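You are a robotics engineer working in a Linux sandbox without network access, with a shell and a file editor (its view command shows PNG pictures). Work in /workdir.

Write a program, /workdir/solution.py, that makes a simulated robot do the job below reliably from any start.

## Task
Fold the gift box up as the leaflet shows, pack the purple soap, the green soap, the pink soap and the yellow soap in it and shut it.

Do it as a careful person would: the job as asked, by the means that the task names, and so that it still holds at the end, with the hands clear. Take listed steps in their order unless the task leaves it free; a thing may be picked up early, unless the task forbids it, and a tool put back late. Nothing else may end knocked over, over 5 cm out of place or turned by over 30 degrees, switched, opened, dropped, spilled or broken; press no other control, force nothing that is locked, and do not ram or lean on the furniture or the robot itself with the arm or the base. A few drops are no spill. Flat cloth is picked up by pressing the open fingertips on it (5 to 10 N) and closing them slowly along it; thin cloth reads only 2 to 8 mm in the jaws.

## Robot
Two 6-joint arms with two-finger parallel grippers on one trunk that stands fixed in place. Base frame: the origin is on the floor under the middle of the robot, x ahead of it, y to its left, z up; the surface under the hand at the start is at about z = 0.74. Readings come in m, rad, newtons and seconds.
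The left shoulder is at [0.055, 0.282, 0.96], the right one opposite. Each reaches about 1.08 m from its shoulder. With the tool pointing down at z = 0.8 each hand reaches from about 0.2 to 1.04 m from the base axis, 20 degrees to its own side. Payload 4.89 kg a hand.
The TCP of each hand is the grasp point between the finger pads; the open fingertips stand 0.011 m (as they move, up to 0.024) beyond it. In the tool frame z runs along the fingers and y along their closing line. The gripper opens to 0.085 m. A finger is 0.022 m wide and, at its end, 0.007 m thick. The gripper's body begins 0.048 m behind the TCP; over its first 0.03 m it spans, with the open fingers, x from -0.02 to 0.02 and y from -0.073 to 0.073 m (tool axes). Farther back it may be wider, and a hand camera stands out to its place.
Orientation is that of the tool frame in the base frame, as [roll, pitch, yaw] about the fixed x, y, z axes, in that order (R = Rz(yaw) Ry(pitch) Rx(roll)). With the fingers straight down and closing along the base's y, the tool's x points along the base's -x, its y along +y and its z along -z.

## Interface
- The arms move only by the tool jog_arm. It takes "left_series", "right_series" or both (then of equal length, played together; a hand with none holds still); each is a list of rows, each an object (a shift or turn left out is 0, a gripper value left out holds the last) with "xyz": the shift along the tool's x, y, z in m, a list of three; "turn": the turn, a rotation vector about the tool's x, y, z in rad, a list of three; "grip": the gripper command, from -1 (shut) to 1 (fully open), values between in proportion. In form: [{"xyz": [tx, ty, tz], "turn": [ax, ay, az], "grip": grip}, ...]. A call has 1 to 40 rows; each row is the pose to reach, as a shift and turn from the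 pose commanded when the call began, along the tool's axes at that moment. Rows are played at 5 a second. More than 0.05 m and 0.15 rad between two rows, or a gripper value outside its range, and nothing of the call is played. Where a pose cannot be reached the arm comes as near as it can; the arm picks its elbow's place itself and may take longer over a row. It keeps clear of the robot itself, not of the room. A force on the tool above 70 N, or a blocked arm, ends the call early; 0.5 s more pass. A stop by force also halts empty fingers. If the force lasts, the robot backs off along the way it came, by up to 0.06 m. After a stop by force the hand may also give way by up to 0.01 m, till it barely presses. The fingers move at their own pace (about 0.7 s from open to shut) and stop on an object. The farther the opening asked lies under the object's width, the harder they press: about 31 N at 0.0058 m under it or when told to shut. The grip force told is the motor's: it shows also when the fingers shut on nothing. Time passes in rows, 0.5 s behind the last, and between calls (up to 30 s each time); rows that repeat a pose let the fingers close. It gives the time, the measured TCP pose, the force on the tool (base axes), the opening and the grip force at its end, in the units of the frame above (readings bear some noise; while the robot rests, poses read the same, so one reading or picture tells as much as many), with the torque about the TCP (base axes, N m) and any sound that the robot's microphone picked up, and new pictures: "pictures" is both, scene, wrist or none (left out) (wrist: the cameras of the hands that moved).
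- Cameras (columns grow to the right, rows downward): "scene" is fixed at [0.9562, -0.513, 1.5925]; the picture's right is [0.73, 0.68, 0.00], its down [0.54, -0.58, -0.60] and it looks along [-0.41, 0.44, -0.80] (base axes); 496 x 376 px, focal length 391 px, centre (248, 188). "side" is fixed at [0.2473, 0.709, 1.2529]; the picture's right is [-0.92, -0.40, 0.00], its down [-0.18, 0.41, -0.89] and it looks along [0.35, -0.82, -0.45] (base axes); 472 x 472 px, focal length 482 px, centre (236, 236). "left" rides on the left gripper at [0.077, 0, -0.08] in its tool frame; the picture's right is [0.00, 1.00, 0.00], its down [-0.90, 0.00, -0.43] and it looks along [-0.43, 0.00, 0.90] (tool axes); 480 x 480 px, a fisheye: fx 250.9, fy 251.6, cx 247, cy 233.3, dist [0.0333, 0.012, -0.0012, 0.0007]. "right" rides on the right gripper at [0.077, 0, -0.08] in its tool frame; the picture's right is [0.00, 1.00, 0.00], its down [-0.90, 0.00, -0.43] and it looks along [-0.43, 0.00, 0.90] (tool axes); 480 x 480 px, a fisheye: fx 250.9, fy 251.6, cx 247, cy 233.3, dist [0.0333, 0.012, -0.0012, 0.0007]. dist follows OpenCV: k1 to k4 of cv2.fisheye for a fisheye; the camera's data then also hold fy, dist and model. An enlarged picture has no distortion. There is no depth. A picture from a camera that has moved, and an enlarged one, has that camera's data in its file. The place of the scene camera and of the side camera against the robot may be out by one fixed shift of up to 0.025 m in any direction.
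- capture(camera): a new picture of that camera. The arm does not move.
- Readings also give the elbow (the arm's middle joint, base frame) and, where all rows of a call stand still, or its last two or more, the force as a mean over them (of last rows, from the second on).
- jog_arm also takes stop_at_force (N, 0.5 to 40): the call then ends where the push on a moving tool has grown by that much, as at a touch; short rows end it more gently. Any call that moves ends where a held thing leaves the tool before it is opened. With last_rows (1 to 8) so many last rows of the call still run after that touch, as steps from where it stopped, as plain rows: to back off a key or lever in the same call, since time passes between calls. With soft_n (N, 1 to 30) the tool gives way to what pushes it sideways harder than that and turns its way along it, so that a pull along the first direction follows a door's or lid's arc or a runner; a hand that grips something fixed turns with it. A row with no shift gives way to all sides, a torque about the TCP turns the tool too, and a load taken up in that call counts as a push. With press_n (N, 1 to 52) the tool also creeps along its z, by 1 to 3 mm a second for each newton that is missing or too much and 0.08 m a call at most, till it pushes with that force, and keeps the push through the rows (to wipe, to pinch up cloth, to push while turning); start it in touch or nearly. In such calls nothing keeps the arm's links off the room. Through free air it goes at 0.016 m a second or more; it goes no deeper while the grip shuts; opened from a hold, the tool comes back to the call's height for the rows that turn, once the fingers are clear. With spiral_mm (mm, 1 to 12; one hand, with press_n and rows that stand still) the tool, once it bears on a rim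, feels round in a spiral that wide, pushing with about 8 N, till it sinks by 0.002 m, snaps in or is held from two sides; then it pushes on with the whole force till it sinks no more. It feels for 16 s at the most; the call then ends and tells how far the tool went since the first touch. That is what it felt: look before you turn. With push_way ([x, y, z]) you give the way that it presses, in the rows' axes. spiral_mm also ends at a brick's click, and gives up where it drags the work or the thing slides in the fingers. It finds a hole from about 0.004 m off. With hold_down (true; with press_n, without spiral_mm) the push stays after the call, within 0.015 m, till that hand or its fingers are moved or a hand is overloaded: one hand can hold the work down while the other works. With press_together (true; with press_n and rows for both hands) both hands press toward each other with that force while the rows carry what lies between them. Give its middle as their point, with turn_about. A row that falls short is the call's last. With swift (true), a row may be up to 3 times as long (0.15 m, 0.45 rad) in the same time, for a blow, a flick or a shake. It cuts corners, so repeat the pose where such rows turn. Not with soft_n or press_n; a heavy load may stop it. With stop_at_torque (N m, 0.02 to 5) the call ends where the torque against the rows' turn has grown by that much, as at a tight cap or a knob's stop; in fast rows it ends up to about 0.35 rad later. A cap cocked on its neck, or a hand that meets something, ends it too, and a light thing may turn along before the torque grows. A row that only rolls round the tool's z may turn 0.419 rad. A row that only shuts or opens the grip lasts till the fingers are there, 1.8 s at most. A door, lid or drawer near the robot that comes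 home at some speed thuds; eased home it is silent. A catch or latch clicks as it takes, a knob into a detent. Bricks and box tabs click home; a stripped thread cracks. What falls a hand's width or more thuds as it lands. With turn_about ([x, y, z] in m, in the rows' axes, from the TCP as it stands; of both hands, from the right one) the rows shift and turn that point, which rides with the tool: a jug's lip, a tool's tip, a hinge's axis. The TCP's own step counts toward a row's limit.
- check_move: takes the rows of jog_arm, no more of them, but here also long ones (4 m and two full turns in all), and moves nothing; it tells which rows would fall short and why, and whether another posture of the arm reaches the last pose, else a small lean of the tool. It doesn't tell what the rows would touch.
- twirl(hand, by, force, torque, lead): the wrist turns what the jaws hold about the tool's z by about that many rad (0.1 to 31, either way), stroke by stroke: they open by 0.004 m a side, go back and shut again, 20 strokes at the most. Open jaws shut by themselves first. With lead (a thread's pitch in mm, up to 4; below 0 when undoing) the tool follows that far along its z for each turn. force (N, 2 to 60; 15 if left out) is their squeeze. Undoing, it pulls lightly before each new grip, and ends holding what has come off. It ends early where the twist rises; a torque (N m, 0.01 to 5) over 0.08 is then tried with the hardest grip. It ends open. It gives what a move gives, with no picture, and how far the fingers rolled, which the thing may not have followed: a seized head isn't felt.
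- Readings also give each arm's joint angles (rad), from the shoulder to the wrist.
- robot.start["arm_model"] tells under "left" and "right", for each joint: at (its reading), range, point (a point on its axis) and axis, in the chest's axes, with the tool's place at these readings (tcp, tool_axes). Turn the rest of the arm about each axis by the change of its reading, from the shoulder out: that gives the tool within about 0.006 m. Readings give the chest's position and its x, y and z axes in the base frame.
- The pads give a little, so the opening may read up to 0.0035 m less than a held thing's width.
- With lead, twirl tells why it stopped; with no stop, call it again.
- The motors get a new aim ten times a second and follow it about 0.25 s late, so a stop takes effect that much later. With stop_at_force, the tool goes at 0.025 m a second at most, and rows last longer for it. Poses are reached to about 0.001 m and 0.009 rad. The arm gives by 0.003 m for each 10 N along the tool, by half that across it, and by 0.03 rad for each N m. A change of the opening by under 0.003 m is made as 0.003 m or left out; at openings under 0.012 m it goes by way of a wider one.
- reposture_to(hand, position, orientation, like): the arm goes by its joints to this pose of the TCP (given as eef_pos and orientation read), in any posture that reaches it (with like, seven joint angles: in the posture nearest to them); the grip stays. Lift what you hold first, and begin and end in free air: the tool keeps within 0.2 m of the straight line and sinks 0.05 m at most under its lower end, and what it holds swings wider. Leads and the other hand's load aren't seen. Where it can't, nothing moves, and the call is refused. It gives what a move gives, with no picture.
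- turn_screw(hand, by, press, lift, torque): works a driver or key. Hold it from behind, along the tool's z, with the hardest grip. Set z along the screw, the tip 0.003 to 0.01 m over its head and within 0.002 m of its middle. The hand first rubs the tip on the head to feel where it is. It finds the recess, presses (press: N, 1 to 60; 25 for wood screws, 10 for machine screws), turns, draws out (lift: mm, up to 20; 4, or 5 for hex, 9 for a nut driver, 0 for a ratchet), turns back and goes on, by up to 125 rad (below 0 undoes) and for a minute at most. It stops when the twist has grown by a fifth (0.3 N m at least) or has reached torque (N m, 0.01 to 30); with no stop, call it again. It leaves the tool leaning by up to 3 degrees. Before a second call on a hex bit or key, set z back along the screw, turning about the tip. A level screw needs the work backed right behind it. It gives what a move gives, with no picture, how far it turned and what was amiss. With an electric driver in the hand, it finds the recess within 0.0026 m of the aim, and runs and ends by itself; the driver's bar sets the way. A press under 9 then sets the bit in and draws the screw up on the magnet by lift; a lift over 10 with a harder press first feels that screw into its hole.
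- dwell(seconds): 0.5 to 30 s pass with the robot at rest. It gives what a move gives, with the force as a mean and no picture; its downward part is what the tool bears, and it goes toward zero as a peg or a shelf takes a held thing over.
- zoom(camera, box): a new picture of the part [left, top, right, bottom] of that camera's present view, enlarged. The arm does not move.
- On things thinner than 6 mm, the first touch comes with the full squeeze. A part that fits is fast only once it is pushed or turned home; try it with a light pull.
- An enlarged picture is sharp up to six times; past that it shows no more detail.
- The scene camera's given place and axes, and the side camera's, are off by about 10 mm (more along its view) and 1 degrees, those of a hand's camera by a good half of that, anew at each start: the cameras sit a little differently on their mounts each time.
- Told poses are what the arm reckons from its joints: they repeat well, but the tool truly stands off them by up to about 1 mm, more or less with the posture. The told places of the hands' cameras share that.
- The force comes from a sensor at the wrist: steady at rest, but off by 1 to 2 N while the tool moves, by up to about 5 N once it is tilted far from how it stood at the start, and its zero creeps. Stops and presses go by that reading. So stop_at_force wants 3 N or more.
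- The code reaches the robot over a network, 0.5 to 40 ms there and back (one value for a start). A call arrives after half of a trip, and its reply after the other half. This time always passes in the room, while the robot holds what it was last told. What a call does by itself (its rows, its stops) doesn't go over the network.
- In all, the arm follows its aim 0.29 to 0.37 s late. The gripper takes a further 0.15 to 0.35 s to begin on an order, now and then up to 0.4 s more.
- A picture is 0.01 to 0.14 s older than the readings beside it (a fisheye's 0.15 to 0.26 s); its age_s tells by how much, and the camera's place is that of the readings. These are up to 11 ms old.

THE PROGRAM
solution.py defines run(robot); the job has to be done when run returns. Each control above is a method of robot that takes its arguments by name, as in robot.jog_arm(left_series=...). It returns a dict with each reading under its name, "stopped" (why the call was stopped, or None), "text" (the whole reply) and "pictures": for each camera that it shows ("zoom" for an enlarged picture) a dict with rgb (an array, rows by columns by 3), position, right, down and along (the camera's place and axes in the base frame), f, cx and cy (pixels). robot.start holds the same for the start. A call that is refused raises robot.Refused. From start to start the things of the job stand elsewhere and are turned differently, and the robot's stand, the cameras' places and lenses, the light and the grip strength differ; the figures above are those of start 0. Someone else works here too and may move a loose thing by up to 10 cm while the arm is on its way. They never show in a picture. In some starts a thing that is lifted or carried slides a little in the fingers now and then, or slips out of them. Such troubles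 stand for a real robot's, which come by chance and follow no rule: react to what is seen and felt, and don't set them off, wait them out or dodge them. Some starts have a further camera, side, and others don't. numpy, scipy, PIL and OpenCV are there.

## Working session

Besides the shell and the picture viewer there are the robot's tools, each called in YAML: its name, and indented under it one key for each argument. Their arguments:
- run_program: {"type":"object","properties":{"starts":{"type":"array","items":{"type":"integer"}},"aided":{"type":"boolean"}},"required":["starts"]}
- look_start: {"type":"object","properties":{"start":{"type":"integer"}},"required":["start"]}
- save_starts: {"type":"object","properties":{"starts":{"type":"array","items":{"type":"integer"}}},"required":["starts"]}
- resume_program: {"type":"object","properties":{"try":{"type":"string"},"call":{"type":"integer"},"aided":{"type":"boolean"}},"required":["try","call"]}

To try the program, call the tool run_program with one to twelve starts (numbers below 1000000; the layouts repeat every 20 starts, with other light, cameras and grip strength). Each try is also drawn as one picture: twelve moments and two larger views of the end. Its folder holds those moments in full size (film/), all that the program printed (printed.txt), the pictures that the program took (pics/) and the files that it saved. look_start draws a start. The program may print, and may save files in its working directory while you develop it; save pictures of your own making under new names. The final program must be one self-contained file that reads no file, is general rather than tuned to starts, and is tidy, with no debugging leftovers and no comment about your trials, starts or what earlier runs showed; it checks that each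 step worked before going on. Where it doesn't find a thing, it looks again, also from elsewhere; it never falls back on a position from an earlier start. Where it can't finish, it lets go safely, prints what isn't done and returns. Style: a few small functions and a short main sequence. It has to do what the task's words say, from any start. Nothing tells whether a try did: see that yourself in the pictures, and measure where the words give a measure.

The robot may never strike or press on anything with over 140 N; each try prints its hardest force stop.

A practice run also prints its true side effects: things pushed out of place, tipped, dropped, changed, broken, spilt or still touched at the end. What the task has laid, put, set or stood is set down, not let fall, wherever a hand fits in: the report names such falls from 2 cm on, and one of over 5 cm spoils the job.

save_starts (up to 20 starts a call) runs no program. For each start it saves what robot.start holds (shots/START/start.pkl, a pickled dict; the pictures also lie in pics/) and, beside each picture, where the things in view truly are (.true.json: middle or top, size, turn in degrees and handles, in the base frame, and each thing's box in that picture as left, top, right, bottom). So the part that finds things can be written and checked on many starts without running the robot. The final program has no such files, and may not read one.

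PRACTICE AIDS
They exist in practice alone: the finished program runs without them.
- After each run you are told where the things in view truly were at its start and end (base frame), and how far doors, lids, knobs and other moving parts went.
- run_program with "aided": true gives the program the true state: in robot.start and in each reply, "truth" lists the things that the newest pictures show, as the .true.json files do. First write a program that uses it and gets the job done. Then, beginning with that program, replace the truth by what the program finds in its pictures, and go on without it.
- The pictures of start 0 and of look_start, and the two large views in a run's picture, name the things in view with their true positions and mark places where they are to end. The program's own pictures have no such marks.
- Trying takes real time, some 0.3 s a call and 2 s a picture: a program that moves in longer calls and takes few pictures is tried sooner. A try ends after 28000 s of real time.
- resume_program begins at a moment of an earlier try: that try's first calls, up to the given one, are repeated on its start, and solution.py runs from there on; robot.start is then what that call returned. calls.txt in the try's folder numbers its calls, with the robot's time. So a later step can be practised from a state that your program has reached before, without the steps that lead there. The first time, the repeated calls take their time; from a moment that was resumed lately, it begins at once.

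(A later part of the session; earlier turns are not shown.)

```bash
cd /workdir && wc -l dev/*.py && cat dev/mk.sh dev/lg.sh dev/m2.py
```

```text
    30 dev/base.py
    57 dev/debug.py
    36 dev/e1.py
    36 dev/e10.py
    17 dev/e11.py
    12 dev/e12.py
    21 dev/e13.py
    40 dev/e14.py
    22 dev/e15.py
    77 dev/e16.py
    71 dev/e17.py
    26 dev/e18.py
    23 dev/e2.py
    26 dev/e3.py
    34 dev/e4.py
    30 dev/e5.py
    25 dev/e6.py
    44 dev/e7.py
    24 dev/e8.py
    28 dev/e9.py
   114 dev/fold.py
    20 dev/geom.py
   591 dev/job.py
   503 dev/job_035.py
   530 dev/job_039.py
   135 dev/lib.py
    16 dev/m1.py
    23 dev/m2.py
   189 dev/motion.py
    16 dev/off.py
     2 dev/res.py
   241 dev/sight.py
    36 dev/stats.py
    12 dev/t1.py
    19 dev/t2.py
    18 dev/t3.py
    25 dev/t4.py
    44 dev/t5.py
    15 dev/t6.py
    16 dev/t7.py
     7 dev/t8.py
    11 dev/t9.py
    18 dev/truth.py
    19 dev/view.py
  3299 total
#!/bin/bash
# mk.sh [RUN STEP [LASTSTEP]]: build the dev program, optionally for resuming
cd /workdir/dev
python3 - "$@" <<'P'
import sys, pickle
a = sys.argv[1:]
if a:
    b = open('/workdir/runs/%s/%s.pkl' % (a[0], a[1]), 'rb').read(); print('resume', a[0], 'call', pickle.loads(b)[-1])
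    open('res.py', 'w').write('\nRESUME = %r\n' % ((a[1], b, a[2] if len(a) > 2 else None),))
else: open('res.py', 'w').write('\nRESUME = None\n')
P
./build.sh motion.py sight.py job.py debug.py res.py m2.py
#!/bin/bash
# lg.sh RUN "STARTS" [FROMSTEP [TOSTEP]]: logs of a batch from a step on
cd /workdir
for s in $2; do d=runs/$1_start$s; echo "== $d"; grep '!!\|BAD\|NONE' <(sed "/===== ${3:-clear}/,\$d" $d/log.txt) | cut -c1-150; sed -n "/===== ${3:-clear}/,/===== ${4:-zzz}/p" $d/log.txt | grep -v " hold \| edge " | sed -E 's/  */ /g; s/gap //; s/\[ /[/g; s/ [LR][BF]E=(8[5-9]|9[0-2])\??//g; s/ [LR]S=(8[3-9]|90)\??//g; s/FW=(89|90)\?? IW=(89|90)\??//; s/ WT=(89|90|91)\??//' | cut -c1-170; done


def run(robot):
    arms = Arms(robot)
    STATE['t'] = arms.now['t']
    try:
        if RESUME:
            mounts, arms.table_hues, arms.clicks, folds, pose, home, soaps, STATE['calls'] = pickle.loads(RESUME[1])
            for h in mounts: arms.mounts[h][:] = mounts[h]
            box = Box(*pose); box.folds.update(folds); home = Frame(*home); bare = None
        else:
            box, home, soaps, bare = persevere(arms, find_things)
        steps = ((clear_work_place, (home, soaps, bare)), (square_up, (home,)), (fold_sides, ()), (fold_ears, ()), (fold_front, ()),
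                 (raise_back_wall, ()), (fold_lid_panels, ()), (pack, (soaps,)), (shut, ()))
        names = [s[0].__name__ for s in steps]
        for step, args in steps[names.index(RESUME[0]) if RESUME else 0:names.index(RESUME[2]) + 1 if RESUME and RESUME[2] else None]:
            log('=====', step.__name__)
            pickle.dump((arms.mounts, arms.table_hues, arms.clicks, dict(box.folds), (*box.origin[:2], box.heading), (*home.origin[:2], home.heading), soaps, STATE['calls']), open(step.__name__ + '.pkl', 'wb'))
            persevere(arms, step, box, *args)
        let_go(arms)
        log('DONE')
    except Failed as error:
        log('FAILED', error)
```

```bash
cd /workdir && cat dev/motion.py dev/debug.py
```

```text
from contextlib import suppress

import numpy as np
import cv2
from scipy.optimize import least_squares
from scipy.spatial.transform import Rotation as Rot

TABLE = 0.74
TIP = 24.0
U, V, UP = np.eye(3)
HANDS = {'left': 1, 'right': -1}


class Failed(Exception):
    """A step that could not be done."""


class Slipped(Failed):
    """What was between the fingers has left them."""


def vec(*values):
    return np.array(values, float)


def sind(angle):
    return np.sin(np.radians(angle))


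def cosd(angle):
    return np.cos(np.radians(angle))


def tool_axes(z, x):
    z = z / np.linalg.norm(z)
    x = x - z * (x @ z)
    x = x / np.linalg.norm(x)
    return Rot.from_matrix(np.stack([x, np.cross(z, x), z], 1))


def grip_for(opening):
    return float(np.clip(opening / 42.5 - 1, -1, 1))


class Frame:
    """Millimetres on the table: u across the box (toward the robot), v toward the lid, z up."""

    def __init__(self, x, y, heading):
        self.put(x, y, heading)

    def put(self, x, y, heading):
        v = vec(cosd(heading), sind(heading), 0)
        u = np.cross(v, UP)
        self.heading = heading
        self.origin = vec(x, y, TABLE)
        self.axes = np.stack([u if u[0] <= 0 else -u, v, UP], 1)

    @property
    def front(self):
        """The hand at the front wall's end."""
        return 'left' if self.heading < 0 else 'right'

    @property
    def back(self):
        """The hand at the lid's end."""
        return 'right' if self.heading < 0 else 'left'

    def other(self, hand):
        return self.front if hand == self.back else self.back

    def side(self, hand):
        """The way to this hand's end."""
        return V if hand == self.back else -V

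    def world(self, points):
        return self.origin + np.asarray(points, float) @ self.axes.T / 1000

    def local(self, points):
        return (points - self.origin) @ self.axes * 1000

    def pose(self, tip, camera, lean=(0, 0, 0), opening=None):
        """The hand with its shut fingertips at tip, its camera toward camera, leaning by lean (degrees)."""
        lean = np.asarray(lean, float)
        angle = np.linalg.norm(lean)
        back = UP * cosd(angle) + lean * sind(angle) / max(angle, 1e-9)
        rot = tool_axes(-self.axes @ back, self.axes @ camera)
        return self.world(tip) - rot.apply([0, 0, TIP / 1000]), rot, opening


class Arms:
    """Moves the hands through poses given in the base frame and keeps the newest readings."""

    def __init__(self, robot):
        self.robot = robot
        self.now = dict(robot.start)
        self.mounts = {hand: np.zeros(6) for hand in HANDS}
        self.table_hues = {}
        self.clicks = 0

    def call(self, name, **arguments):
        reply = getattr(self.robot, name)(**arguments)
        self.now.update(reply)
        self.clicks += sum(line.count('click') for line in reply['text'].splitlines() if line.startswith('heard'))
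        return reply

    def look(self, *hands):
        """New views from these hands, once they have come to rest."""
        self.wait(0.5)
        views = [View(self.call('capture', camera=hand)['pictures'][hand], self.mounts[hand], self.table_hues.get(hand))
                 for hand in hands]
        for hand, view in zip(hands, views):
            self.table_hues.setdefault(hand, view.table)
        return views

    def pose(self, hand):
        return vec(*self.now[hand + '_eef_pos']), Rot.from_euler('xyz', self.now[hand + '_orientation'])

    def tip(self, hand):
        position, rot = self.pose(hand)
        return position + rot.apply([0, 0, TIP / 1000])

    def force(self, hand):
        return vec(*self.now[hand + '_contact_force'])

    def gap(self, hand):
        return 1000 * self.now[hand + '_finger_gap']

    def rows(self, paths, step):
        last = {hand: self.pose(hand) for hand in paths}
        rows = {hand: [] for hand in paths}
        for i in range(max(map(len, paths.values()))):
            goal = {hand: path[min(i, len(path) - 1)] for hand, path in paths.items()}
            turn = {hand: (last[hand][1].inv() * goal[hand][1]).as_rotvec() for hand in paths}
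            count = 1 + int(max(max(np.linalg.norm(goal[hand][0] - last[hand][0]) * 1000 / step,
                                    np.linalg.norm(turn[hand]) / 0.14) for hand in paths))
            for hand, (position, rot) in last.items():
                rows[hand] += [(position + (goal[hand][0] - position) * k, rot * Rot.from_rotvec(turn[hand] * k),
                                goal[hand][2]) for k in np.arange(1, count + 1) / count]
            last = {hand: pose[:2] for hand, pose in goal.items()}
        return rows

    def move(self, paths, step=40, **options):
        """Plays a list of poses for each hand, step mm a row at most; tells whether a touch ended it."""
        rows = self.rows(paths, step)
        base = {hand: self.pose(hand) for hand in paths}
        while any(rows.values()):
            count = min(40, *(next((i for i, row in enumerate(rows[hand]) if (base[hand][1].inv() * row[1]).magnitude() > 2.6),
                                   len(rows[hand])) for hand in rows))
            series = {}
            for hand, (origin, axes) in base.items():
                series[hand + '_series'] = [
                    dict(xyz=axes.inv().apply(position - origin).tolist(), turn=(axes.inv() * rot).as_rotvec().tolist(),
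                         **({} if opening is None else {'grip': grip_for(opening)}))
                    for position, rot, opening in rows[hand][:count]]
            stopped = self.call('jog_arm', **series, **options)['stopped']
            if stopped and 'left the tool' in stopped:
                raise Slipped(stopped)
            if stopped and 'stop_at_force' in options:
                return True
            if stopped:
                raise Failed(stopped)
            base = {hand: rows[hand][count - 1][:2] for hand in rows}
            rows = {hand: rows[hand][count:] for hand in rows}
        return False

    def go(self, hand, *poses, **options):
        return self.move({hand: poses}, **options)

    def insist(self, hand, pose, **options):
        """Goes to a pose and stays a moment, also if card snaps through between the fingers on the way."""
        for _ in range(3):
            with suppress(Slipped):
                return self.go(hand, pose, pose, pose, **options)

    def shift(self, hand, *offsets, opening=None, **options):
        position, rot = self.pose(hand)
        return self.go(hand, *[(position + offset / 1000, rot, opening) for offset in offsets], **options)

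    def press(self, hand, way, newtons, rows, **options):
        way = self.pose(hand)[1].inv().apply(way).tolist()
        self.call('jog_arm', **{hand + '_series': [{}] * rows}, press_n=newtons, push_way=way, **options)

    def grip(self, hand, opening):
        self.call('jog_arm', **{hand + '_series': [{'grip': grip_for(opening)}]})

    def wait(self, seconds):
        while seconds >= 0.5:
            self.call('dwell', seconds=float(min(seconds, 30)))
            seconds -= 30


import json, pickle
LOG = open('log.txt', 'w', buffering=1)
np.set_printoptions(suppress=True, linewidth=200, precision=1)
TRUTH, SOAPT = {}, []
STATE = {'n': 0, 'calls': 0, 't': 0}
def log(*a): print('#%d %.0f' % (STATE['calls'], STATE['t']), *a, file=LOG)
_call = Arms.call
def call(self, name, **a):
    rd = _call(self, name, **a); STATE['calls'] += 1; STATE['t'] = self.now['t']
    for t in rd.get('truth', []) or []:
        TRUTH[t['name']] = dict(t, t=STATE['t'])
    if rd.get('truth'): SOAPT[:] = [t for t in rd['truth'] if t['name'] == 'soap']
    for l in rd['text'].split('\n'):
        if any(w in l for w in ('heard', 'short', 'crack')): log('      !! %s' % l[:200])
    if rd['stopped'] and 'as much as was asked' not in rd['stopped']: log('      !! %s' % rd['stopped'][:160])
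    for h in HANDS:
        if np.linalg.norm(self.force(h)) > 36: log('      !! force', h, self.force(h))
    return rd
Arms.call = call
def angles():
    ab = lambda k: ''.join(w[0] for w in k[9:].split()).upper() if k not in ('gift box lid flap', 'gift box lid') else k[9:].split()[-1]
    return ' '.join('%s=%g%s' % (ab(k), round(v['now']), '' if v['t'] > STATE['t'] - 2.5 else '?') for k, v in sorted(TRUTH.items()) if 'now' in v and abs(v['now']) > 1.5)
def st(arms, box, h, tag=''):
    log(' ', tag, h[0], 'tip', box.local(arms.tip(h)), 'F', arms.force(h) @ box.axes, 'gap %.1f' % arms.gap(h))
def pose_error(box):
    if 'gift box' not in TRUTH: return ''
    b = TRUTH['gift box']; c = vec(*b['centre']); heading = b['yaw'] + 90
    far = [TRUTH[k]['pivot'] for k in ('gift box lid flap',) if k in TRUTH and TRUTH[k]['t'] == b['t']]
    if far and np.hypot(*(far[0] - c)[:2]) > 0.2: heading = np.degrees(np.arctan2(*(far[0] - c)[1::-1]))
    return 'err %s %.1f%s' % (-box.local(c)[:2], (box.heading - heading + 180) % 360 - 180, ' tilt %s' % b['tilt'] if b['tilt'] else '')
_locate = locate
def locate(box, views, free=(), mounts=()):
    before = dict(box.folds), (*box.origin[:2], box.heading)
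    ok = _locate(box, views, free, mounts)
    n = STATE['n']; STATE['n'] += 1
    log('v%02d' % n, 'ok' if ok else 'BAD', 'n%d m%.2f x%d' % STAT['fit'], '(%.0f %.0f %.1f)' % (*box.origin[:2] * 1000, box.heading), pose_error(box),
        ' '.join('%s=%.0f' % (str(k).replace("'", '').replace(' ', ''), box.folds[k]) for k in free), '|', angles(), *mounts)
    pickle.dump(dict(pics=[v.picture for v in views], mounts=[v.mount.copy() for v in views], tables=[v.table for v in views], before=before, free=free,
                     after=(dict(box.folds), (*box.origin[:2], box.heading)), truth=dict(TRUTH), rocked=box.rocked), open('v%02d.pkl' % n, 'wb'))
    return ok
_fit_soap = fit_soap
def fit_soap(view, colour):
    soap = _fit_soap(view, colour)
    n = STATE['n']; STATE['n'] += 1
    pickle.dump(dict(pics=[view.picture], mounts=[view.mount.copy()], tables=[view.table], colour=colour, truth=list(SOAPT)), open('v%02d.pkl' % n, 'wb'))
    if soap is None:
        log('v%02d' % n, colour, 'NONE r%.1f' % STAT.get('soap', 0)); return soap
    t = min(SOAPT, key=lambda t: np.hypot(*(soap[0][:2] - t['centre'][:2]))) if SOAPT else None
    log('v%02d' % n, colour, '(%.0f %.0f) w%d r%.1f' % (*soap[0][:2] * 1000, soap[2], STAT['soap']),
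        '' if t is None else 'err %s %.0f z%.0f tilt %d' % ((soap[0][:2] - t['centre'][:2]) * 1000, (np.degrees(np.arctan2(soap[1][1], soap[1][0])) - t['yaw'] + 90) % 180 - 90, t['centre'][2] * 1000 - 740, t['tilt']))
    return soap
def shot(arms, tag, *cams):
    for c in cams:
        cv2.imwrite('s%03d_%s.png' % (STATE['calls'], c), arms.call('capture', camera=c)['pictures'][c]['rgb'][..., ::-1])
    log('shot', tag, angles(), 'tilt', TRUTH.get('gift box', {}).get('tilt'))
```

```bash
cd /workdir && cat dev/sight.py
```

```text
# Hues against the table's, as log(red / green) and log(blue / green); shade deepens card and yellow.
HUES = [('table', 0, 0), ('card', 0.28, -0.08), ('card', 0.47, -0.3), ('white', 0.18, 0.13), ('purple', 0.31, 0.45),
        ('green', 0.06, -0.2), ('pink', 0.39, 0.23), ('yellow', 0.26, -0.4), ('yellow', 0.38, -0.75)]
CELL = 0.004
MAP = np.stack(np.meshgrid(np.arange(0.1, 1.1, CELL), np.arange(-0.75, 0.75, CELL), [TABLE], indexing='ij'), -1)[:, :, 0]


class View:
    """A hand camera's picture, sorted into materials, with the correction of the camera's mount."""

    def __init__(self, picture, mount, table=None):
        self.picture, self.mount = picture, mount
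        rgb = cv2.GaussianBlur(picture['rgb'].astype(np.float32), (0, 0), 0.7)
        hue = np.log((rgb[..., ::2] + 8) / (rgb[..., 1:2] + 8))
        lit = rgb.max(2) > 45
        if table is None:
            table = np.median(hue[lit & (hue[..., 0] < np.percentile(hue[lit, 0], 25))], 0)
        for _ in range(3):
            near = lit & (np.linalg.norm(hue - table, axis=2) < 0.1)
            table = np.median(hue[near], 0) if near.sum() > 3000 else table
        self.table, self.light = table, (rgb / 255) ** 2.2
        nearest = np.argmin([np.linalg.norm(hue - table - known[1:], axis=2) for known in HUES], 0)
        self.masks = {}
        for i, (name, *_) in enumerate(HUES):
            self.masks[name] = self.masks.get(name, 0) + np.float32(lit & (nearest == i))
        glare = rgb[..., 1] > 1.1 * np.median(rgb[near, 1])
        self.masks['backdrop'] = self.masks['table'] + self.masks['white'] * glare

    def place(self):
        axes = np.stack([self.picture[key] for key in ('right', 'down', 'along')], 1)
        return self.picture['position'] + axes @ self.mount[:3] / 1000, axes @ Rot.from_rotvec(np.radians(self.mount[3:])).as_matrix()

    def bend(self, angle):
        return angle * np.polyval([*self.picture['dist'][::-1], 1], angle ** 2)

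    def project(self, points):
        position, axes = self.place()
        x, y, z = np.moveaxis((points - position) @ axes, -1, 0)
        radius = np.hypot(x, y) + 1e-9
        scale = self.bend(np.arctan2(radius, z)) / radius
        lens = self.picture
        return np.stack([lens['cx'] + lens['f'] * scale * x, lens['cy'] + lens['fy'] * scale * y], -1)

    def cast(self, pixels, height):
        """Where the rays of these pixels meet the level plane at this height."""
        position, axes = self.place()
        lens, angles = self.picture, np.linspace(0, 1.5, 300)
        flat = (pixels - (lens['cx'], lens['cy'])) / (lens['f'], lens['fy'])
        radius = np.linalg.norm(flat, axis=1, keepdims=True) + 1e-9
        angle = np.interp(radius, self.bend(angles), angles)
        rays = np.hstack([flat / radius * np.sin(angle), np.cos(angle)]) @ axes.T
        return position + rays * (height - position[2]) / np.minimum(rays[:, 2:], -0.01)

    def plan(self, name, height=0):
        """The material's mask, laid out on the map."""
        return sample(self.masks[name], self.project(MAP + UP * height))


def sample(image, pixels):
    return cv2.remap(image, pixels.astype(np.float32), None, cv2.INTER_LINEAR)


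def mirrored(*corners):
    return [*corners, *[(-u, v) for u, v in corners[::-1]]]


def panels():
    """Each panel of the blank: its parent, a point on its crease, the way it points and its outline."""
    table = {'floor': (None, (0, 79.5), -V, mirrored((86, -79.5), (86, 79.5))),
             'front': ('floor', (0, -79.5), -V, mirrored((86.5, -131.6), (86.5, -79.5))),
             'top': ('front', (0, -131.6), -V, mirrored((83.5, -136.4), (83.5, -131.6))),
             'inner': ('top', (0, -136.4), -V, mirrored((30, -186.1), (31, -188), (63, -188), (64, -186.1), (80.7, -186.1), (83.5, -136.4))),
             'back': ('floor', (0, 79.5), V, mirrored((86, 79.5), (86, 131.7))),
             'lid': ('back', (0, 131.7), V, mirrored((82.5, 131.7), (82.5, 283.6))),
             'flap': ('lid', (0, 283.6), V, mirrored((77.5, 283.6), (66, 327.5)))}
    wing = (82.5, 136), (91, 138.3), (100, 144), (109, 154), (118, 168), (127, 186), (127, 261), (82.5, 278)
    for s in (-1, 1):
        table['wing', s] = 'lid', (82.5 * s, 0), U * s, [(u * s, v) for u, v in wing]
        table['side', s] = 'floor', (86 * s, 0), U * s, [(86 * s, -77), (138 * s, -77), (138 * s, 77), (86 * s, 77)]
        for t, tip in ((-1, 136.2), (1, 134.5)):
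            ear = (88, 77), (136.5, 77), (136.5, tip - 19), (126.5, tip), (88, tip)
            table['ear', s, t] = ('side', s), (0, 77 * t), V * t, [(u * s, v * t) for u, v in ear]
    return table


def along_outline(corners):
    return np.vstack([np.linspace(vec(*a, 0.8), vec(*b, 0.8), 1 + int(np.hypot(*np.subtract(a, b)) / 5), endpoint=False)
                      for a, b in zip(corners, corners[1:] + corners[:1])])


PANELS = panels()
OUTLINES = {name: along_outline(panel[3]) for name, panel in PANELS.items()}


def painted(outlines, shape, scale=1):
    image = np.zeros((shape[0] * scale, shape[1] * scale), np.uint8)
    for outline in outlines:
        cv2.fillPoly(image, [np.int32(np.round(((outline + 0.5) * scale - 0.5) * 16))], 1, shift=4)
    return image


def find_edges(view, outlines, reach):
    """Pairs the points on the model's silhouette with the card's edge against the table in the picture."""
    drawn = [view.project(outline) for outline in outlines]
    pixels = np.vstack(drawn)
    normals = np.vstack([np.roll(line, -1, 0) - np.roll(line, 1, 0) for line in drawn])[:, ::-1] * (1, -1)
    normals /= np.linalg.norm(normals, axis=1, keepdims=True) + 1e-9
    def across(image, steps, scale=1):
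        return sample(image, (pixels[:, None] + normals[:, None] * steps[:, None] + 0.5) * scale - 0.5)
    inside = across(painted(drawn, view.light.shape[:2], 4), vec(-2, -0.5, 0.5, 2), 4) @ vec(1, 1, -1, -1)
    normals *= np.sign(inside)[:, None]
    steps = np.arange(-reach - 3, reach + 3.1, 0.5)
    card, backdrop, light = (across(image, steps) for image in (view.masks['card'], view.masks['backdrop'], view.light))
    parted = card[:, :-12] + card[:, 2:-10] + backdrop[:, 10:-2] + backdrop[:, 12:] > 3.5
    contrast = parted * np.linalg.norm(light[:, 4:-8] - light[:, 8:-4], axis=2)
    best = (contrast * (1 - np.abs(steps[6:-6]) / (3 * reach))).argmax(1)
    window = np.take_along_axis(light, (best[:, None] + np.arange(13))[..., None], 1)
    window = window - window[:, -1:]
    share = (window * window[:, :1]).sum(2) / ((window[:, :1] ** 2).sum(2) + 1e-9)
    offset = steps[best] + (np.clip(share, 0, 1).sum(1) - 0.5) * 0.5
    found = np.flatnonzero((np.abs(inside) == 2) & parted.any(1))
    return found, normals[found], (pixels + normals * offset[:, None])[found]


class Box(Frame):
    """What is known of the box: its pose, the angles of its creases, and whether it is rocked back onto its lid."""

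    def __init__(self, x, y, heading):
        super().__init__(x, y, heading)
        self.folds = dict.fromkeys(PANELS, 0.0)
        self.rocked = False

    def outlines(self):
        """The panels' outlines in the base frame, for both faces of the card."""
        placed, outlines = {None: (np.eye(3), np.zeros(3))}, []
        angles = {**self.folds, 'floor': self.folds['back'] * self.rocked}
        for name, (parent, crease, out, _) in PANELS.items():
            turn = Rot.from_rotvec(np.cross(out, UP) * np.radians(angles[name])).as_matrix()
            pivot = vec(*crease, 0.8)
            axes, origin = placed[parent]
            axes, origin = placed[name] = axes @ turn, origin + axes @ (pivot - turn @ pivot)
            outlines += [self.world((OUTLINES[name] + face * UP) @ axes.T + origin) for face in (-0.8, 0.8)]
        return outlines

    def search(self, views):
        """Takes the place on the whole table that suits the silhouette best."""
        evidence = np.clip(sum(view.plan('card') - view.plan('table') for view in views), -1, 1)
        shadow = [views[0].cast(views[0].project(line), TABLE) - self.origin for line in self.outlines()]
        places = []
        for turn in range(-180, 180, 3):
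            spin = Rot.from_rotvec(UP * np.radians(turn))
            shape = painted([spin.apply(line)[:, 1::-1] / CELL + 100 for line in shadow], (201, 201))
            template = 2.0 * shape - cv2.dilate(shape, np.ones((13, 13)))
            score = cv2.filter2D(evidence, -1, template, borderType=cv2.BORDER_CONSTANT)
            places.append((score.max(), *peak(score)[:2], (self.heading + turn + 180) % 360 - 180))
        self.put(*max(places)[1:])

    def covered(self, views, weights):
        """The pixels of each material within the silhouette, weighted and summed."""
        shapes = [painted([view.project(line) for line in self.outlines()], view.light.shape[:2]) for view in views]
        return sum(weight * (shape * view.masks[name]).sum() for view, shape in zip(views, shapes) for name, weight in weights.items())

    def scan(self, views, name):
        """Takes the angle of one crease that suits the silhouette best; of equally good ones, the nearest."""
        expected = self.folds[name]
        def merit(angle):
            self.folds[name] = angle
            return self.covered(views, {'card': 1, 'backdrop': -1}) - abs(angle - expected)
        self.folds[name] = max(range(0, 125, 5), key=merit)

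    def fit(self, views, free=(), mounts=()):
        """Refines the pose, the free creases and the given camera mounts on the card's edges."""
        start = np.hstack([self.origin[:2] * 1000, self.heading, [self.folds[name] for name in free], *mounts])
        spread = np.hstack([[20] * 3, [10] * len(free), *[[5, 5, 10, 0.6, 0.6, 0.6]] * len(mounts)])

        def outlines(values):
            self.put(*values[:2] / 1000, values[2])
            self.folds.update(zip(free, values[3:]))
            for mount, correction in zip(mounts, values[3 + len(free):].reshape(-1, 6)):
                mount[:] = correction
            return self.outlines()

        def misses(values):
            points = np.vstack(outlines(values))
            return np.hstack([((view.project(points[found]) - pixels) * normals).sum(1)
                              for view, (found, normals, pixels) in zip(views, edges)] + [(values - start) / spread])

        values = start
        for reach in (14, 7, 4, 3):
            edges = [find_edges(view, outlines(values), reach) for view in views]
            values = least_squares(misses, values, loss='cauchy', f_scale=reach / 5, x_scale=spread, ftol=1e-4).x
        return misses(values)[:-len(values)]

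    def elbow_room(self, place, way, width):
        """How far fingers that close along this way, on a thing of this width, keep from the walls."""
        u, v, _ = np.abs(self.local(place + np.outer((-1, 0, 1), way) * (width / 2 + 37) / 1000)).T
        outside = np.maximum(u - 86, v - 80)
        return min(outside * np.sign(outside[1])) if self.folds['top'] else np.inf


def peak(score):
    return MAP.reshape(-1, 3)[score.argmax()]


def spot_soap(views, colour):
    """Roughly where this soap lies, or None. Each view counts most for what lies under its camera."""
    def steepness(view):
        rays = view.place()[0] - MAP
        return rays[..., 2] / np.linalg.norm(rays, axis=2)
    votes = sum(cv2.GaussianBlur(view.plan(colour, 0.018) * steepness(view) ** 3, (0, 0), 7) for view in views)
    return peak(votes) if votes.max() > 0.025 else None


def fit_soap(view, colour):
    """The soap's middle on the table, the way its length points and its width, or None if it isn't seen whole."""
    spot = spot_soap([view], colour)
    if spot is None:
        return None
    patches = cv2.connectedComponents(cv2.morphologyEx(np.uint8(view.masks[colour]), cv2.MORPH_OPEN, np.ones((5, 5))))[1]
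    points = view.cast(np.argwhere(patches)[:, ::-1], TABLE + 0.02) - spot
    near = np.linalg.norm(points, axis=1) < 0.065
    labels = patches[patches > 0][near]
    sizes = np.bincount(labels)[labels]
    ways = np.array([(cosd(angle), sind(angle), 0) for angle in range(0, 360, 15)]).T * 1000
    seen = (points[near][sizes > 0.15 * sizes.max(initial=0)] @ ways).max(0, initial=0)

    def misses(values, width, height):
        soap = Frame(*spot[:2] + values[:2] / 1000, values[2])
        top, foot = (((view.cast(view.project(soap.world([(u, v, z) for u in (-width / 2, width / 2) for v in (-30, 30)])),
                                 TABLE + 0.02) - spot) @ ways).max(0) for z in (height, 0))
        return seen - np.clip(seen, top, np.maximum(top, foot))

    best, width = min(((least_squares(misses, vec(0, 0, angle), args=size), size[0])
                       for size in ((41, 20), (19, 42)) for angle in (0, 60, 120)), key=lambda found: found[0].cost)
    STAT['soap'] = np.sqrt(np.mean(best.fun ** 2))
    if np.abs(best.fun).max() > 6:
        return None
    return spot + vec(*best.x[:2], 0) / 1000, vec(cosd(best.x[2]), sind(best.x[2]), 0), width + 1
STAT = {}
```

```bash
cd /workdir && sed -n 1,330p dev/job.py
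```

```text
# Finding things

SLOTS = {'purple': vec(31, -34, 0), 'green': vec(-31, -34, 0), 'pink': vec(31, 36, 0), 'yellow': vec(-31, 36, 0)}
SOAPS = list(SLOTS)
SIDES = ('side', -1), ('side', 1)
EARS = ('ear', 1, 1), ('ear', -1, 1), ('ear', -1, -1), ('ear', 1, -1)
WINGS = ('wing', 1), ('wing', -1)
HOMEWARD = vec(-1, 0, 0)


def hover(place, camera, height, opening=None):
    """The hand upright with its grasp point so many millimetres over a place on the table."""
    return vec(*place[:2], TABLE + height / 1000), tool_axes(-UP, camera), opening


def rise(arms, hand, height):
    missing = height - 1000 * (arms.tip(hand)[2] - TABLE)
    if missing > 1:
        arms.shift(hand, UP * missing)


def survey(arms):
    """Views of the whole table from high up, with the cameras turned three ways."""
    views = []
    for hand in HANDS:
        rise(arms, hand, 300)
    for x, camera, height in ((0.72, vec(0, 1, 0), 320), (0.58, HOMEWARD, 340), (0.62, vec(0, -1, 0), 280)):
        arms.move({hand: [hover((x, 0.22 * s), camera * (1, s, 1), height, 0)] for hand, s in HANDS.items()})
        views += arms.look(*HANDS)
    arms.move({hand: [hover((0.58, 0.25 * s), HOMEWARD, 300)] for hand, s in HANDS.items()})
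    return views


def skim(arms, home):
    """Views from low over the work place."""
    views = []
    for height, turned, lean in ((200, 0, 0), (70, 0, 0), (70, 1, 25)):
        arms.move({hand: [home.pose(V * 50 + side * 150 + UP * height, side if turned else U, side * lean, 0)]
                   for hand, side in ((home.front, -V), (home.back, V))})
        views += arms.look(*HANDS) if height < 100 else []
    return views


def locate(box, views, free=(), mounts=()):
    """Brings the box's pose and the free creases up to date, provided that the views bear them out."""
    pose, folds = (*box.origin[:2], box.heading), dict(box.folds)
    for name in free:
        box.scan(views, name)
    misses = box.fit(views, free, mounts)
    STAT['fit'] = len(misses), np.median(np.abs(misses)) if len(misses) else 9, box.covered(views, {'table': 1})
    if len(misses) > 70 and np.median(np.abs(misses)) < 0.8 and box.covered(views, {'table': 1}) < 1500 * len(views):
        return True
    box.put(*pose)
    box.folds = folds
    return False


def inspect(arms, box, hand, *free, reach=130, height=120, lean=20):
    """Looks at the box from this hand's end; where it isn't as expected, from higher up, and then all over the table."""
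    side = box.side(hand)
    rise(arms, hand, height - 20)
    for lift in (0, 110):
        arms.go(hand, box.pose(side * reach + UP * (height + lift), side, side * lean, 0))
        views = arms.look(hand)
        if locate(box, views, free):
            return
    pose = *box.origin[:2], box.heading
    box.search(views)
    if not locate(box, views, free):
        box.put(*pose)
        raise Failed('the box is not seen in the shape it should have')


def work_place(box, bare):
    """Where the blank is folded: along the table's near edge, its lid to the side it already points to."""
    edge = np.median(MAP[bare[:, 50:-50].argmax(0), 0, 0])
    side = np.sign(box.heading)
    return Frame(edge + 0.178, -0.03 * side, 90 * side)


def find_things(arms):
    """The blank, its work place, the soaps and a map of the bare table. The blank's outline also trues up the cameras."""
    for mount in arms.mounts.values():
        mount[:] = 0
    views = survey(arms)
    box = Box(0.6, 0, -90)
    box.search(views[2:4])
    soaps = {colour: spot_soap(views, colour) for colour in SOAPS}
    bare = sum(view.plan('table') for view in views) > 0.5
    home = work_place(box, bare)
    if any(place is None for place in soaps.values()) or not locate(box, views + skim(arms, home), mounts=arms.mounts.values()):
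        raise Failed('the blank and the four soaps are not all in sight')
    return box, home, soaps, bare


# Soaps

def travel(arms, home, hand, place, camera, height, opening=None):
    """Takes the hand to a place; long ways lead along the lane over the work place, clear of the leaflet."""
    rise(arms, hand, height - TIP)
    here, lane = arms.pose(hand)[0], home.origin[0]
    via = [(min(lane, here[0]), here[1]), (min(lane, place[0]), place[1])] if abs(place[1] - here[1]) > 0.12 else []
    arms.go(hand, *[hover(point, camera, height, opening) for point in via + [place]])


def pick(arms, box, hand, colour, place):
    """Grips the soap across its width, or its length where a wall is in the way; tells how much is held, or None."""
    way = HOMEWARD
    for _ in range(5):
        arms.go(hand, hover(place, way, 95, 62))
        soap = fit_soap(*arms.look(hand), colour)
        if soap is None:
            return None
        middle, along, width = soap
        across = np.cross(UP, along)
        if box.elbow_room(middle, across, width) < min(-6, box.elbow_room(middle, along, 62)):
            along, width = across, 62
        centred = np.linalg.norm(middle - place) < 0.01 and abs(along @ way) > 0.97
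        place, way = middle, along * np.sign(along @ (way + HOMEWARD))
        if centred:
            arms.go(hand, hover(place, way, 70, width + 16))
            if not arms.go(hand, hover(place, way, 28.5), stop_at_force=6):
                arms.grip(hand, 0)
                if abs(arms.gap(hand) - width) < 5:
                    return width
            arms.grip(hand, width + 16)
    return None


def set_down(arms, hand, place, camera, width):
    arms.go(hand, hover(place, camera, 88))
    arms.go(hand, hover(place, camera, 24), stop_at_force=4)
    arms.grip(hand, width + 7)


def find_again(arms, hand, colour):
    """Where the soap lies now: looked for under the hand, from higher up, and then all over the table."""
    rise(arms, hand, 90)
    soap = fit_soap(*arms.look(hand), colour)
    if soap:
        return soap[0]
    rise(arms, hand, 240)
    place = spot_soap(arms.look(hand), colour)
    if place is None:
        place = spot_soap(survey(arms), colour)
    if place is None:
        raise Failed(f'the {colour} soap is not in sight')
    return place


def steps_between(box, home, share=1.0):
    return [Frame(*(box.origin + (home.origin - box.origin) * k)[:2], box.heading + (home.heading - box.heading) * k)
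            for k in np.linspace(0, share, 12)]


def clear_work_place(arms, box, home, soaps, bare):
    """Sets aside the soaps that lie where the blank or the fingers will pass."""
    def cell(point):
        return tuple(np.round((point[:2] - MAP[0, 0, :2]) / CELL).astype(int))
    corners = [(u, v, 0) for u, v in mirrored((162, -212), (162, 360))]
    passed = painted([(frame.world(corners) - MAP[0, 0])[:, 1::-1] / CELL for frame in steps_between(box, home)], bare.shape)
    apart = cv2.distanceTransform(1 - passed, cv2.DIST_L2, 5) * CELL
    room = cv2.distanceTransform(cv2.morphologyEx(np.uint8(bare), cv2.MORPH_CLOSE, np.ones((3, 3))), cv2.DIST_L2, 5) * CELL
    for colour in SOAPS:
        for attempt in range(6):
            if apart[cell(soaps[colour])] > 0.04:
                break
            free = (apart > 0.06) & (room > 0.06) & (MAP[..., 0] < home.origin[0] + 0.12) & (np.abs(MAP[..., 1]) < 0.6)
            for other in set(SOAPS) - {colour}:
                free &= np.linalg.norm(MAP - soaps[other], axis=2) > 0.1
            if attempt == 5 or not free.any():
                raise Failed(f'the {colour} soap cannot be set aside')
            spot = peak(np.where(free, -np.linalg.norm(MAP - soaps[colour], axis=2), -9))
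            hand = 'left' if spot[1] > 0 else 'right'
            with suppress(Slipped):
                travel(arms, home, hand, soaps[colour], HOMEWARD, 95, 62)
                if width := pick(arms, box, hand, colour, soaps[colour]):
                    travel(arms, home, hand, spot, HOMEWARD, 70)
                    set_down(arms, hand, spot, HOMEWARD, width)
            soaps[colour] = find_again(arms, hand, colour)


def square_up(arms, box, home):
    """Slides the blank to the work place under two fingertips, which slip on it a little."""
    sides = {home.front: -V, home.back: V}
    for _ in range(10):
        arms.move({hand: [home.pose(V * 70 + side * 190 + UP * 170, side, side * 10, 0)] for hand, side in sides.items()})
        views = arms.look(*sides)
        box.search(views)
        if not locate(box, views):
            continue
        if np.all(np.abs(home.local(box.origin)) < (8, 20, 1)) and abs(box.heading - home.heading) < 2.5:
            return
        borne = [v for v in range(-100, 261, 10) if -140 < home.local(box.world(V * v))[0] < 145 or abs(v - 60) < 100]

        def pose(hand, frame, z):
            point = home.local(frame.world(vec(0, borne[-1 if hand == home.back else 0], z)))
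            return home.pose(point, sides[hand], sides[hand] * 15, 0)
        arms.move({hand: [pose(hand, box, 100), pose(hand, box, 14)] for hand in sides})
        for hand in sides:
            arms.go(hand, pose(hand, box, -4), stop_at_force=5)
        way = steps_between(box, home, 1 if abs(box.heading - home.heading) > 15 else 1.2)
        arms.move({hand: [pose(hand, frame, box.local(arms.tip(hand))[2]) for frame in way] for hand in sides}, step=10, press_n=8)
        arms.move({hand: [pose(hand, way[-1], 60)] for hand in sides})
    raise Failed('the blank does not slide to the work place')


# Folding

def ray(angle):
    """The direction this far up from the way to the lid."""
    return vec(0, cosd(angle), sind(angle))


def corner_at(box, point, side, roll=20):
    """The hand leaning to its side, with the lowest corner of its fingertips at point."""
    return box.pose(point + 11 * (UP * sind(roll) - side * cosd(roll)), side, side * roll, 0)


def open_at(box, point, camera, lean, opening):
    """The hand with the middle between its fingertips at point; opened fingers are shorter."""
    position, rot, _ = box.pose(point, camera, lean)
    shorter = 0.89 * (54.8 - np.sqrt(55 ** 2 - (opening / 2 - 5) ** 2))
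    return position + rot.apply([0, 0, shorter / 1000]), rot, opening


def stand_by(arms, box, hand, reach=250):
    side = box.side(hand)
    rise(arms, hand, 110)
    arms.go(hand, box.pose(side * reach + UP * max(130, box.local(arms.tip(hand))[2]), side, side * 20, 0))


def hold_down(arms, box, hand, u, v, lean):
    """Presses the card to the table with the shut fingertips, the hand leaning to its own end."""
    side = box.side(hand)
    def at(z):
        return box.pose(vec(u, v, z) + side * max(z, 0) / 3, side, side * lean, 0)
    rise(arms, hand, 110)
    arms.go(hand, at(130), at(70))
    if not arms.go(hand, at(0), at(-4), stop_at_force=5) or box.local(arms.tip(hand))[2] > 20:
        raise Failed('the table was not felt under the card')
    arms.press(hand, -UP, 25, 6, hold_down=True)
    st(arms, box, hand, 'hold')


def pin(arms, box, holder, u, v, lean, *free, reach=130):
    """One hand holds the card down; the other looks whether that is at the right spot."""
    worker = box.other(holder)
    stand_by(arms, box, worker, reach + 90)
    hold_down(arms, box, holder, u, v, lean)
    inspect(arms, box, worker, *free, reach=reach)
    if np.hypot(*(box.local(arms.tip(holder))[:2] - (u, v))) > 15:
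        raise Failed('the box has moved')


def lift_edge(arms, box, hand, hinge, out, length, side):
    """Presses the back of a finger against the edge of a flat panel and drags it up by friction."""
    start = hinge + out * (length + 10)
    arms.go(hand, corner_at(box, start + UP * 100, side), corner_at(box, start + UP * 6, side))
    arms.go(hand, corner_at(box, start - UP * 5, side), step=2, stop_at_force=3)
    way, push = -box.axes @ out, 7.5
    for _ in range(4):
        arms.shift(hand, way * push, way * push, way * push, step=2)
        force = -arms.force(hand) @ way
        if force > 5:
            break
        push = min(4, (8 - force) * 0.6)
    st(arms, box, hand, 'edge')
    def arc(angle):
        radius = length - min(1, angle / 15)
        return box.axes @ (out * (radius * cosd(angle) - length) + UP * radius * sind(angle))
    arms.shift(hand, *[arc(angle) for angle in np.linspace(0, 64, 16)[1:]], step=8)
    arms.go(hand, corner_at(box, hinge + out * (length + 20) + UP * length * sind(64), side))


def finger_at(angle, length):
    """Where the shut fingertips stand (reach from the crease, height) to bear on a panel at this angle."""
    if angle <= 90:
        return length * cosd(angle) + 13.3, max(2, length * sind(angle) - 19)
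    radius = length - 14
    corner = (12.5, 7) if angle < 132 else (6.3, 0)
    return radius * cosd(angle) + 0.8 * sind(angle) + corner[0], 0.8 + radius * sind(angle) - 0.8 * cosd(angle) - corner[1]


def fold_over(arms, box, hand, hinge, out, length, side, start, top, seconds):
    """Sweeps a raised panel over to the top angle, holds it there and lets it spring back; false if its edge caught."""
    def at(reach, z):
        return corner_at(box, hinge + out * reach + UP * z, side)
    sweep = [at(*finger_at(angle, length)) for angle in np.linspace(start, top, 2 + int((top - start) / 8))]
    arms.go(hand, at(length + 20, 100), at(length + 20, finger_at(start, length)[1]))
    if arms.go(hand, *sweep, step=12, stop_at_force=16):
        st(arms, box, hand, 'CAUGHT')
        arms.shift(hand, box.axes @ (out * 10 + UP * 10), box.axes @ (out * 30 + UP * 60))
        return False
    st(arms, box, hand, 'over %.0f' % top)
    arms.wait(seconds)
    arms.go(hand, *[at(*finger_at(angle, length)) for angle in np.linspace(top, 90, 5)], at(45, length - 10), at(45, 95), step=15)
    return True


def fold_panel(arms, box, hand, name, length, along, least, top, seconds, reach):
    """Folds a flat panel until it rests at the least angle or more; card springs back by a third."""
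    _, crease, out, _ = PANELS[name]
    hinge, side = vec(*crease, 0) + along, V if out[0] else U
    for _ in range(7):
        angle = box.folds[name]
        if angle >= least:
            return
        if angle < 13:
            lift_edge(arms, box, hand, hinge, out, length, side)
        elif fold_over(arms, box, hand, hinge, out, length, side, max(18, angle - 10), top, seconds):
            top = min(top + 6, 170)
        inspect(arms, box, hand, name, reach=reach)
    raise Failed(f'the {name} panel does not stay up')


def fold_sides(arms, box):
    pin(arms, box, box.front, 0, -15, 30, *SIDES)
    for side in SIDES:
        fold_panel(arms, box, box.back, side, 52, V * 25, 76, 145, 15, 130)


def pinch_side(arms, box, hand, s):
    """Takes a side wall from above, which keeps it upright and the box in place."""
    side = box.side(hand)
    def at(u, z):
        return box.pose(vec(u * s, 0, z) + side * 35, side, side * 30, 45)
    rise(arms, hand, 100)
```

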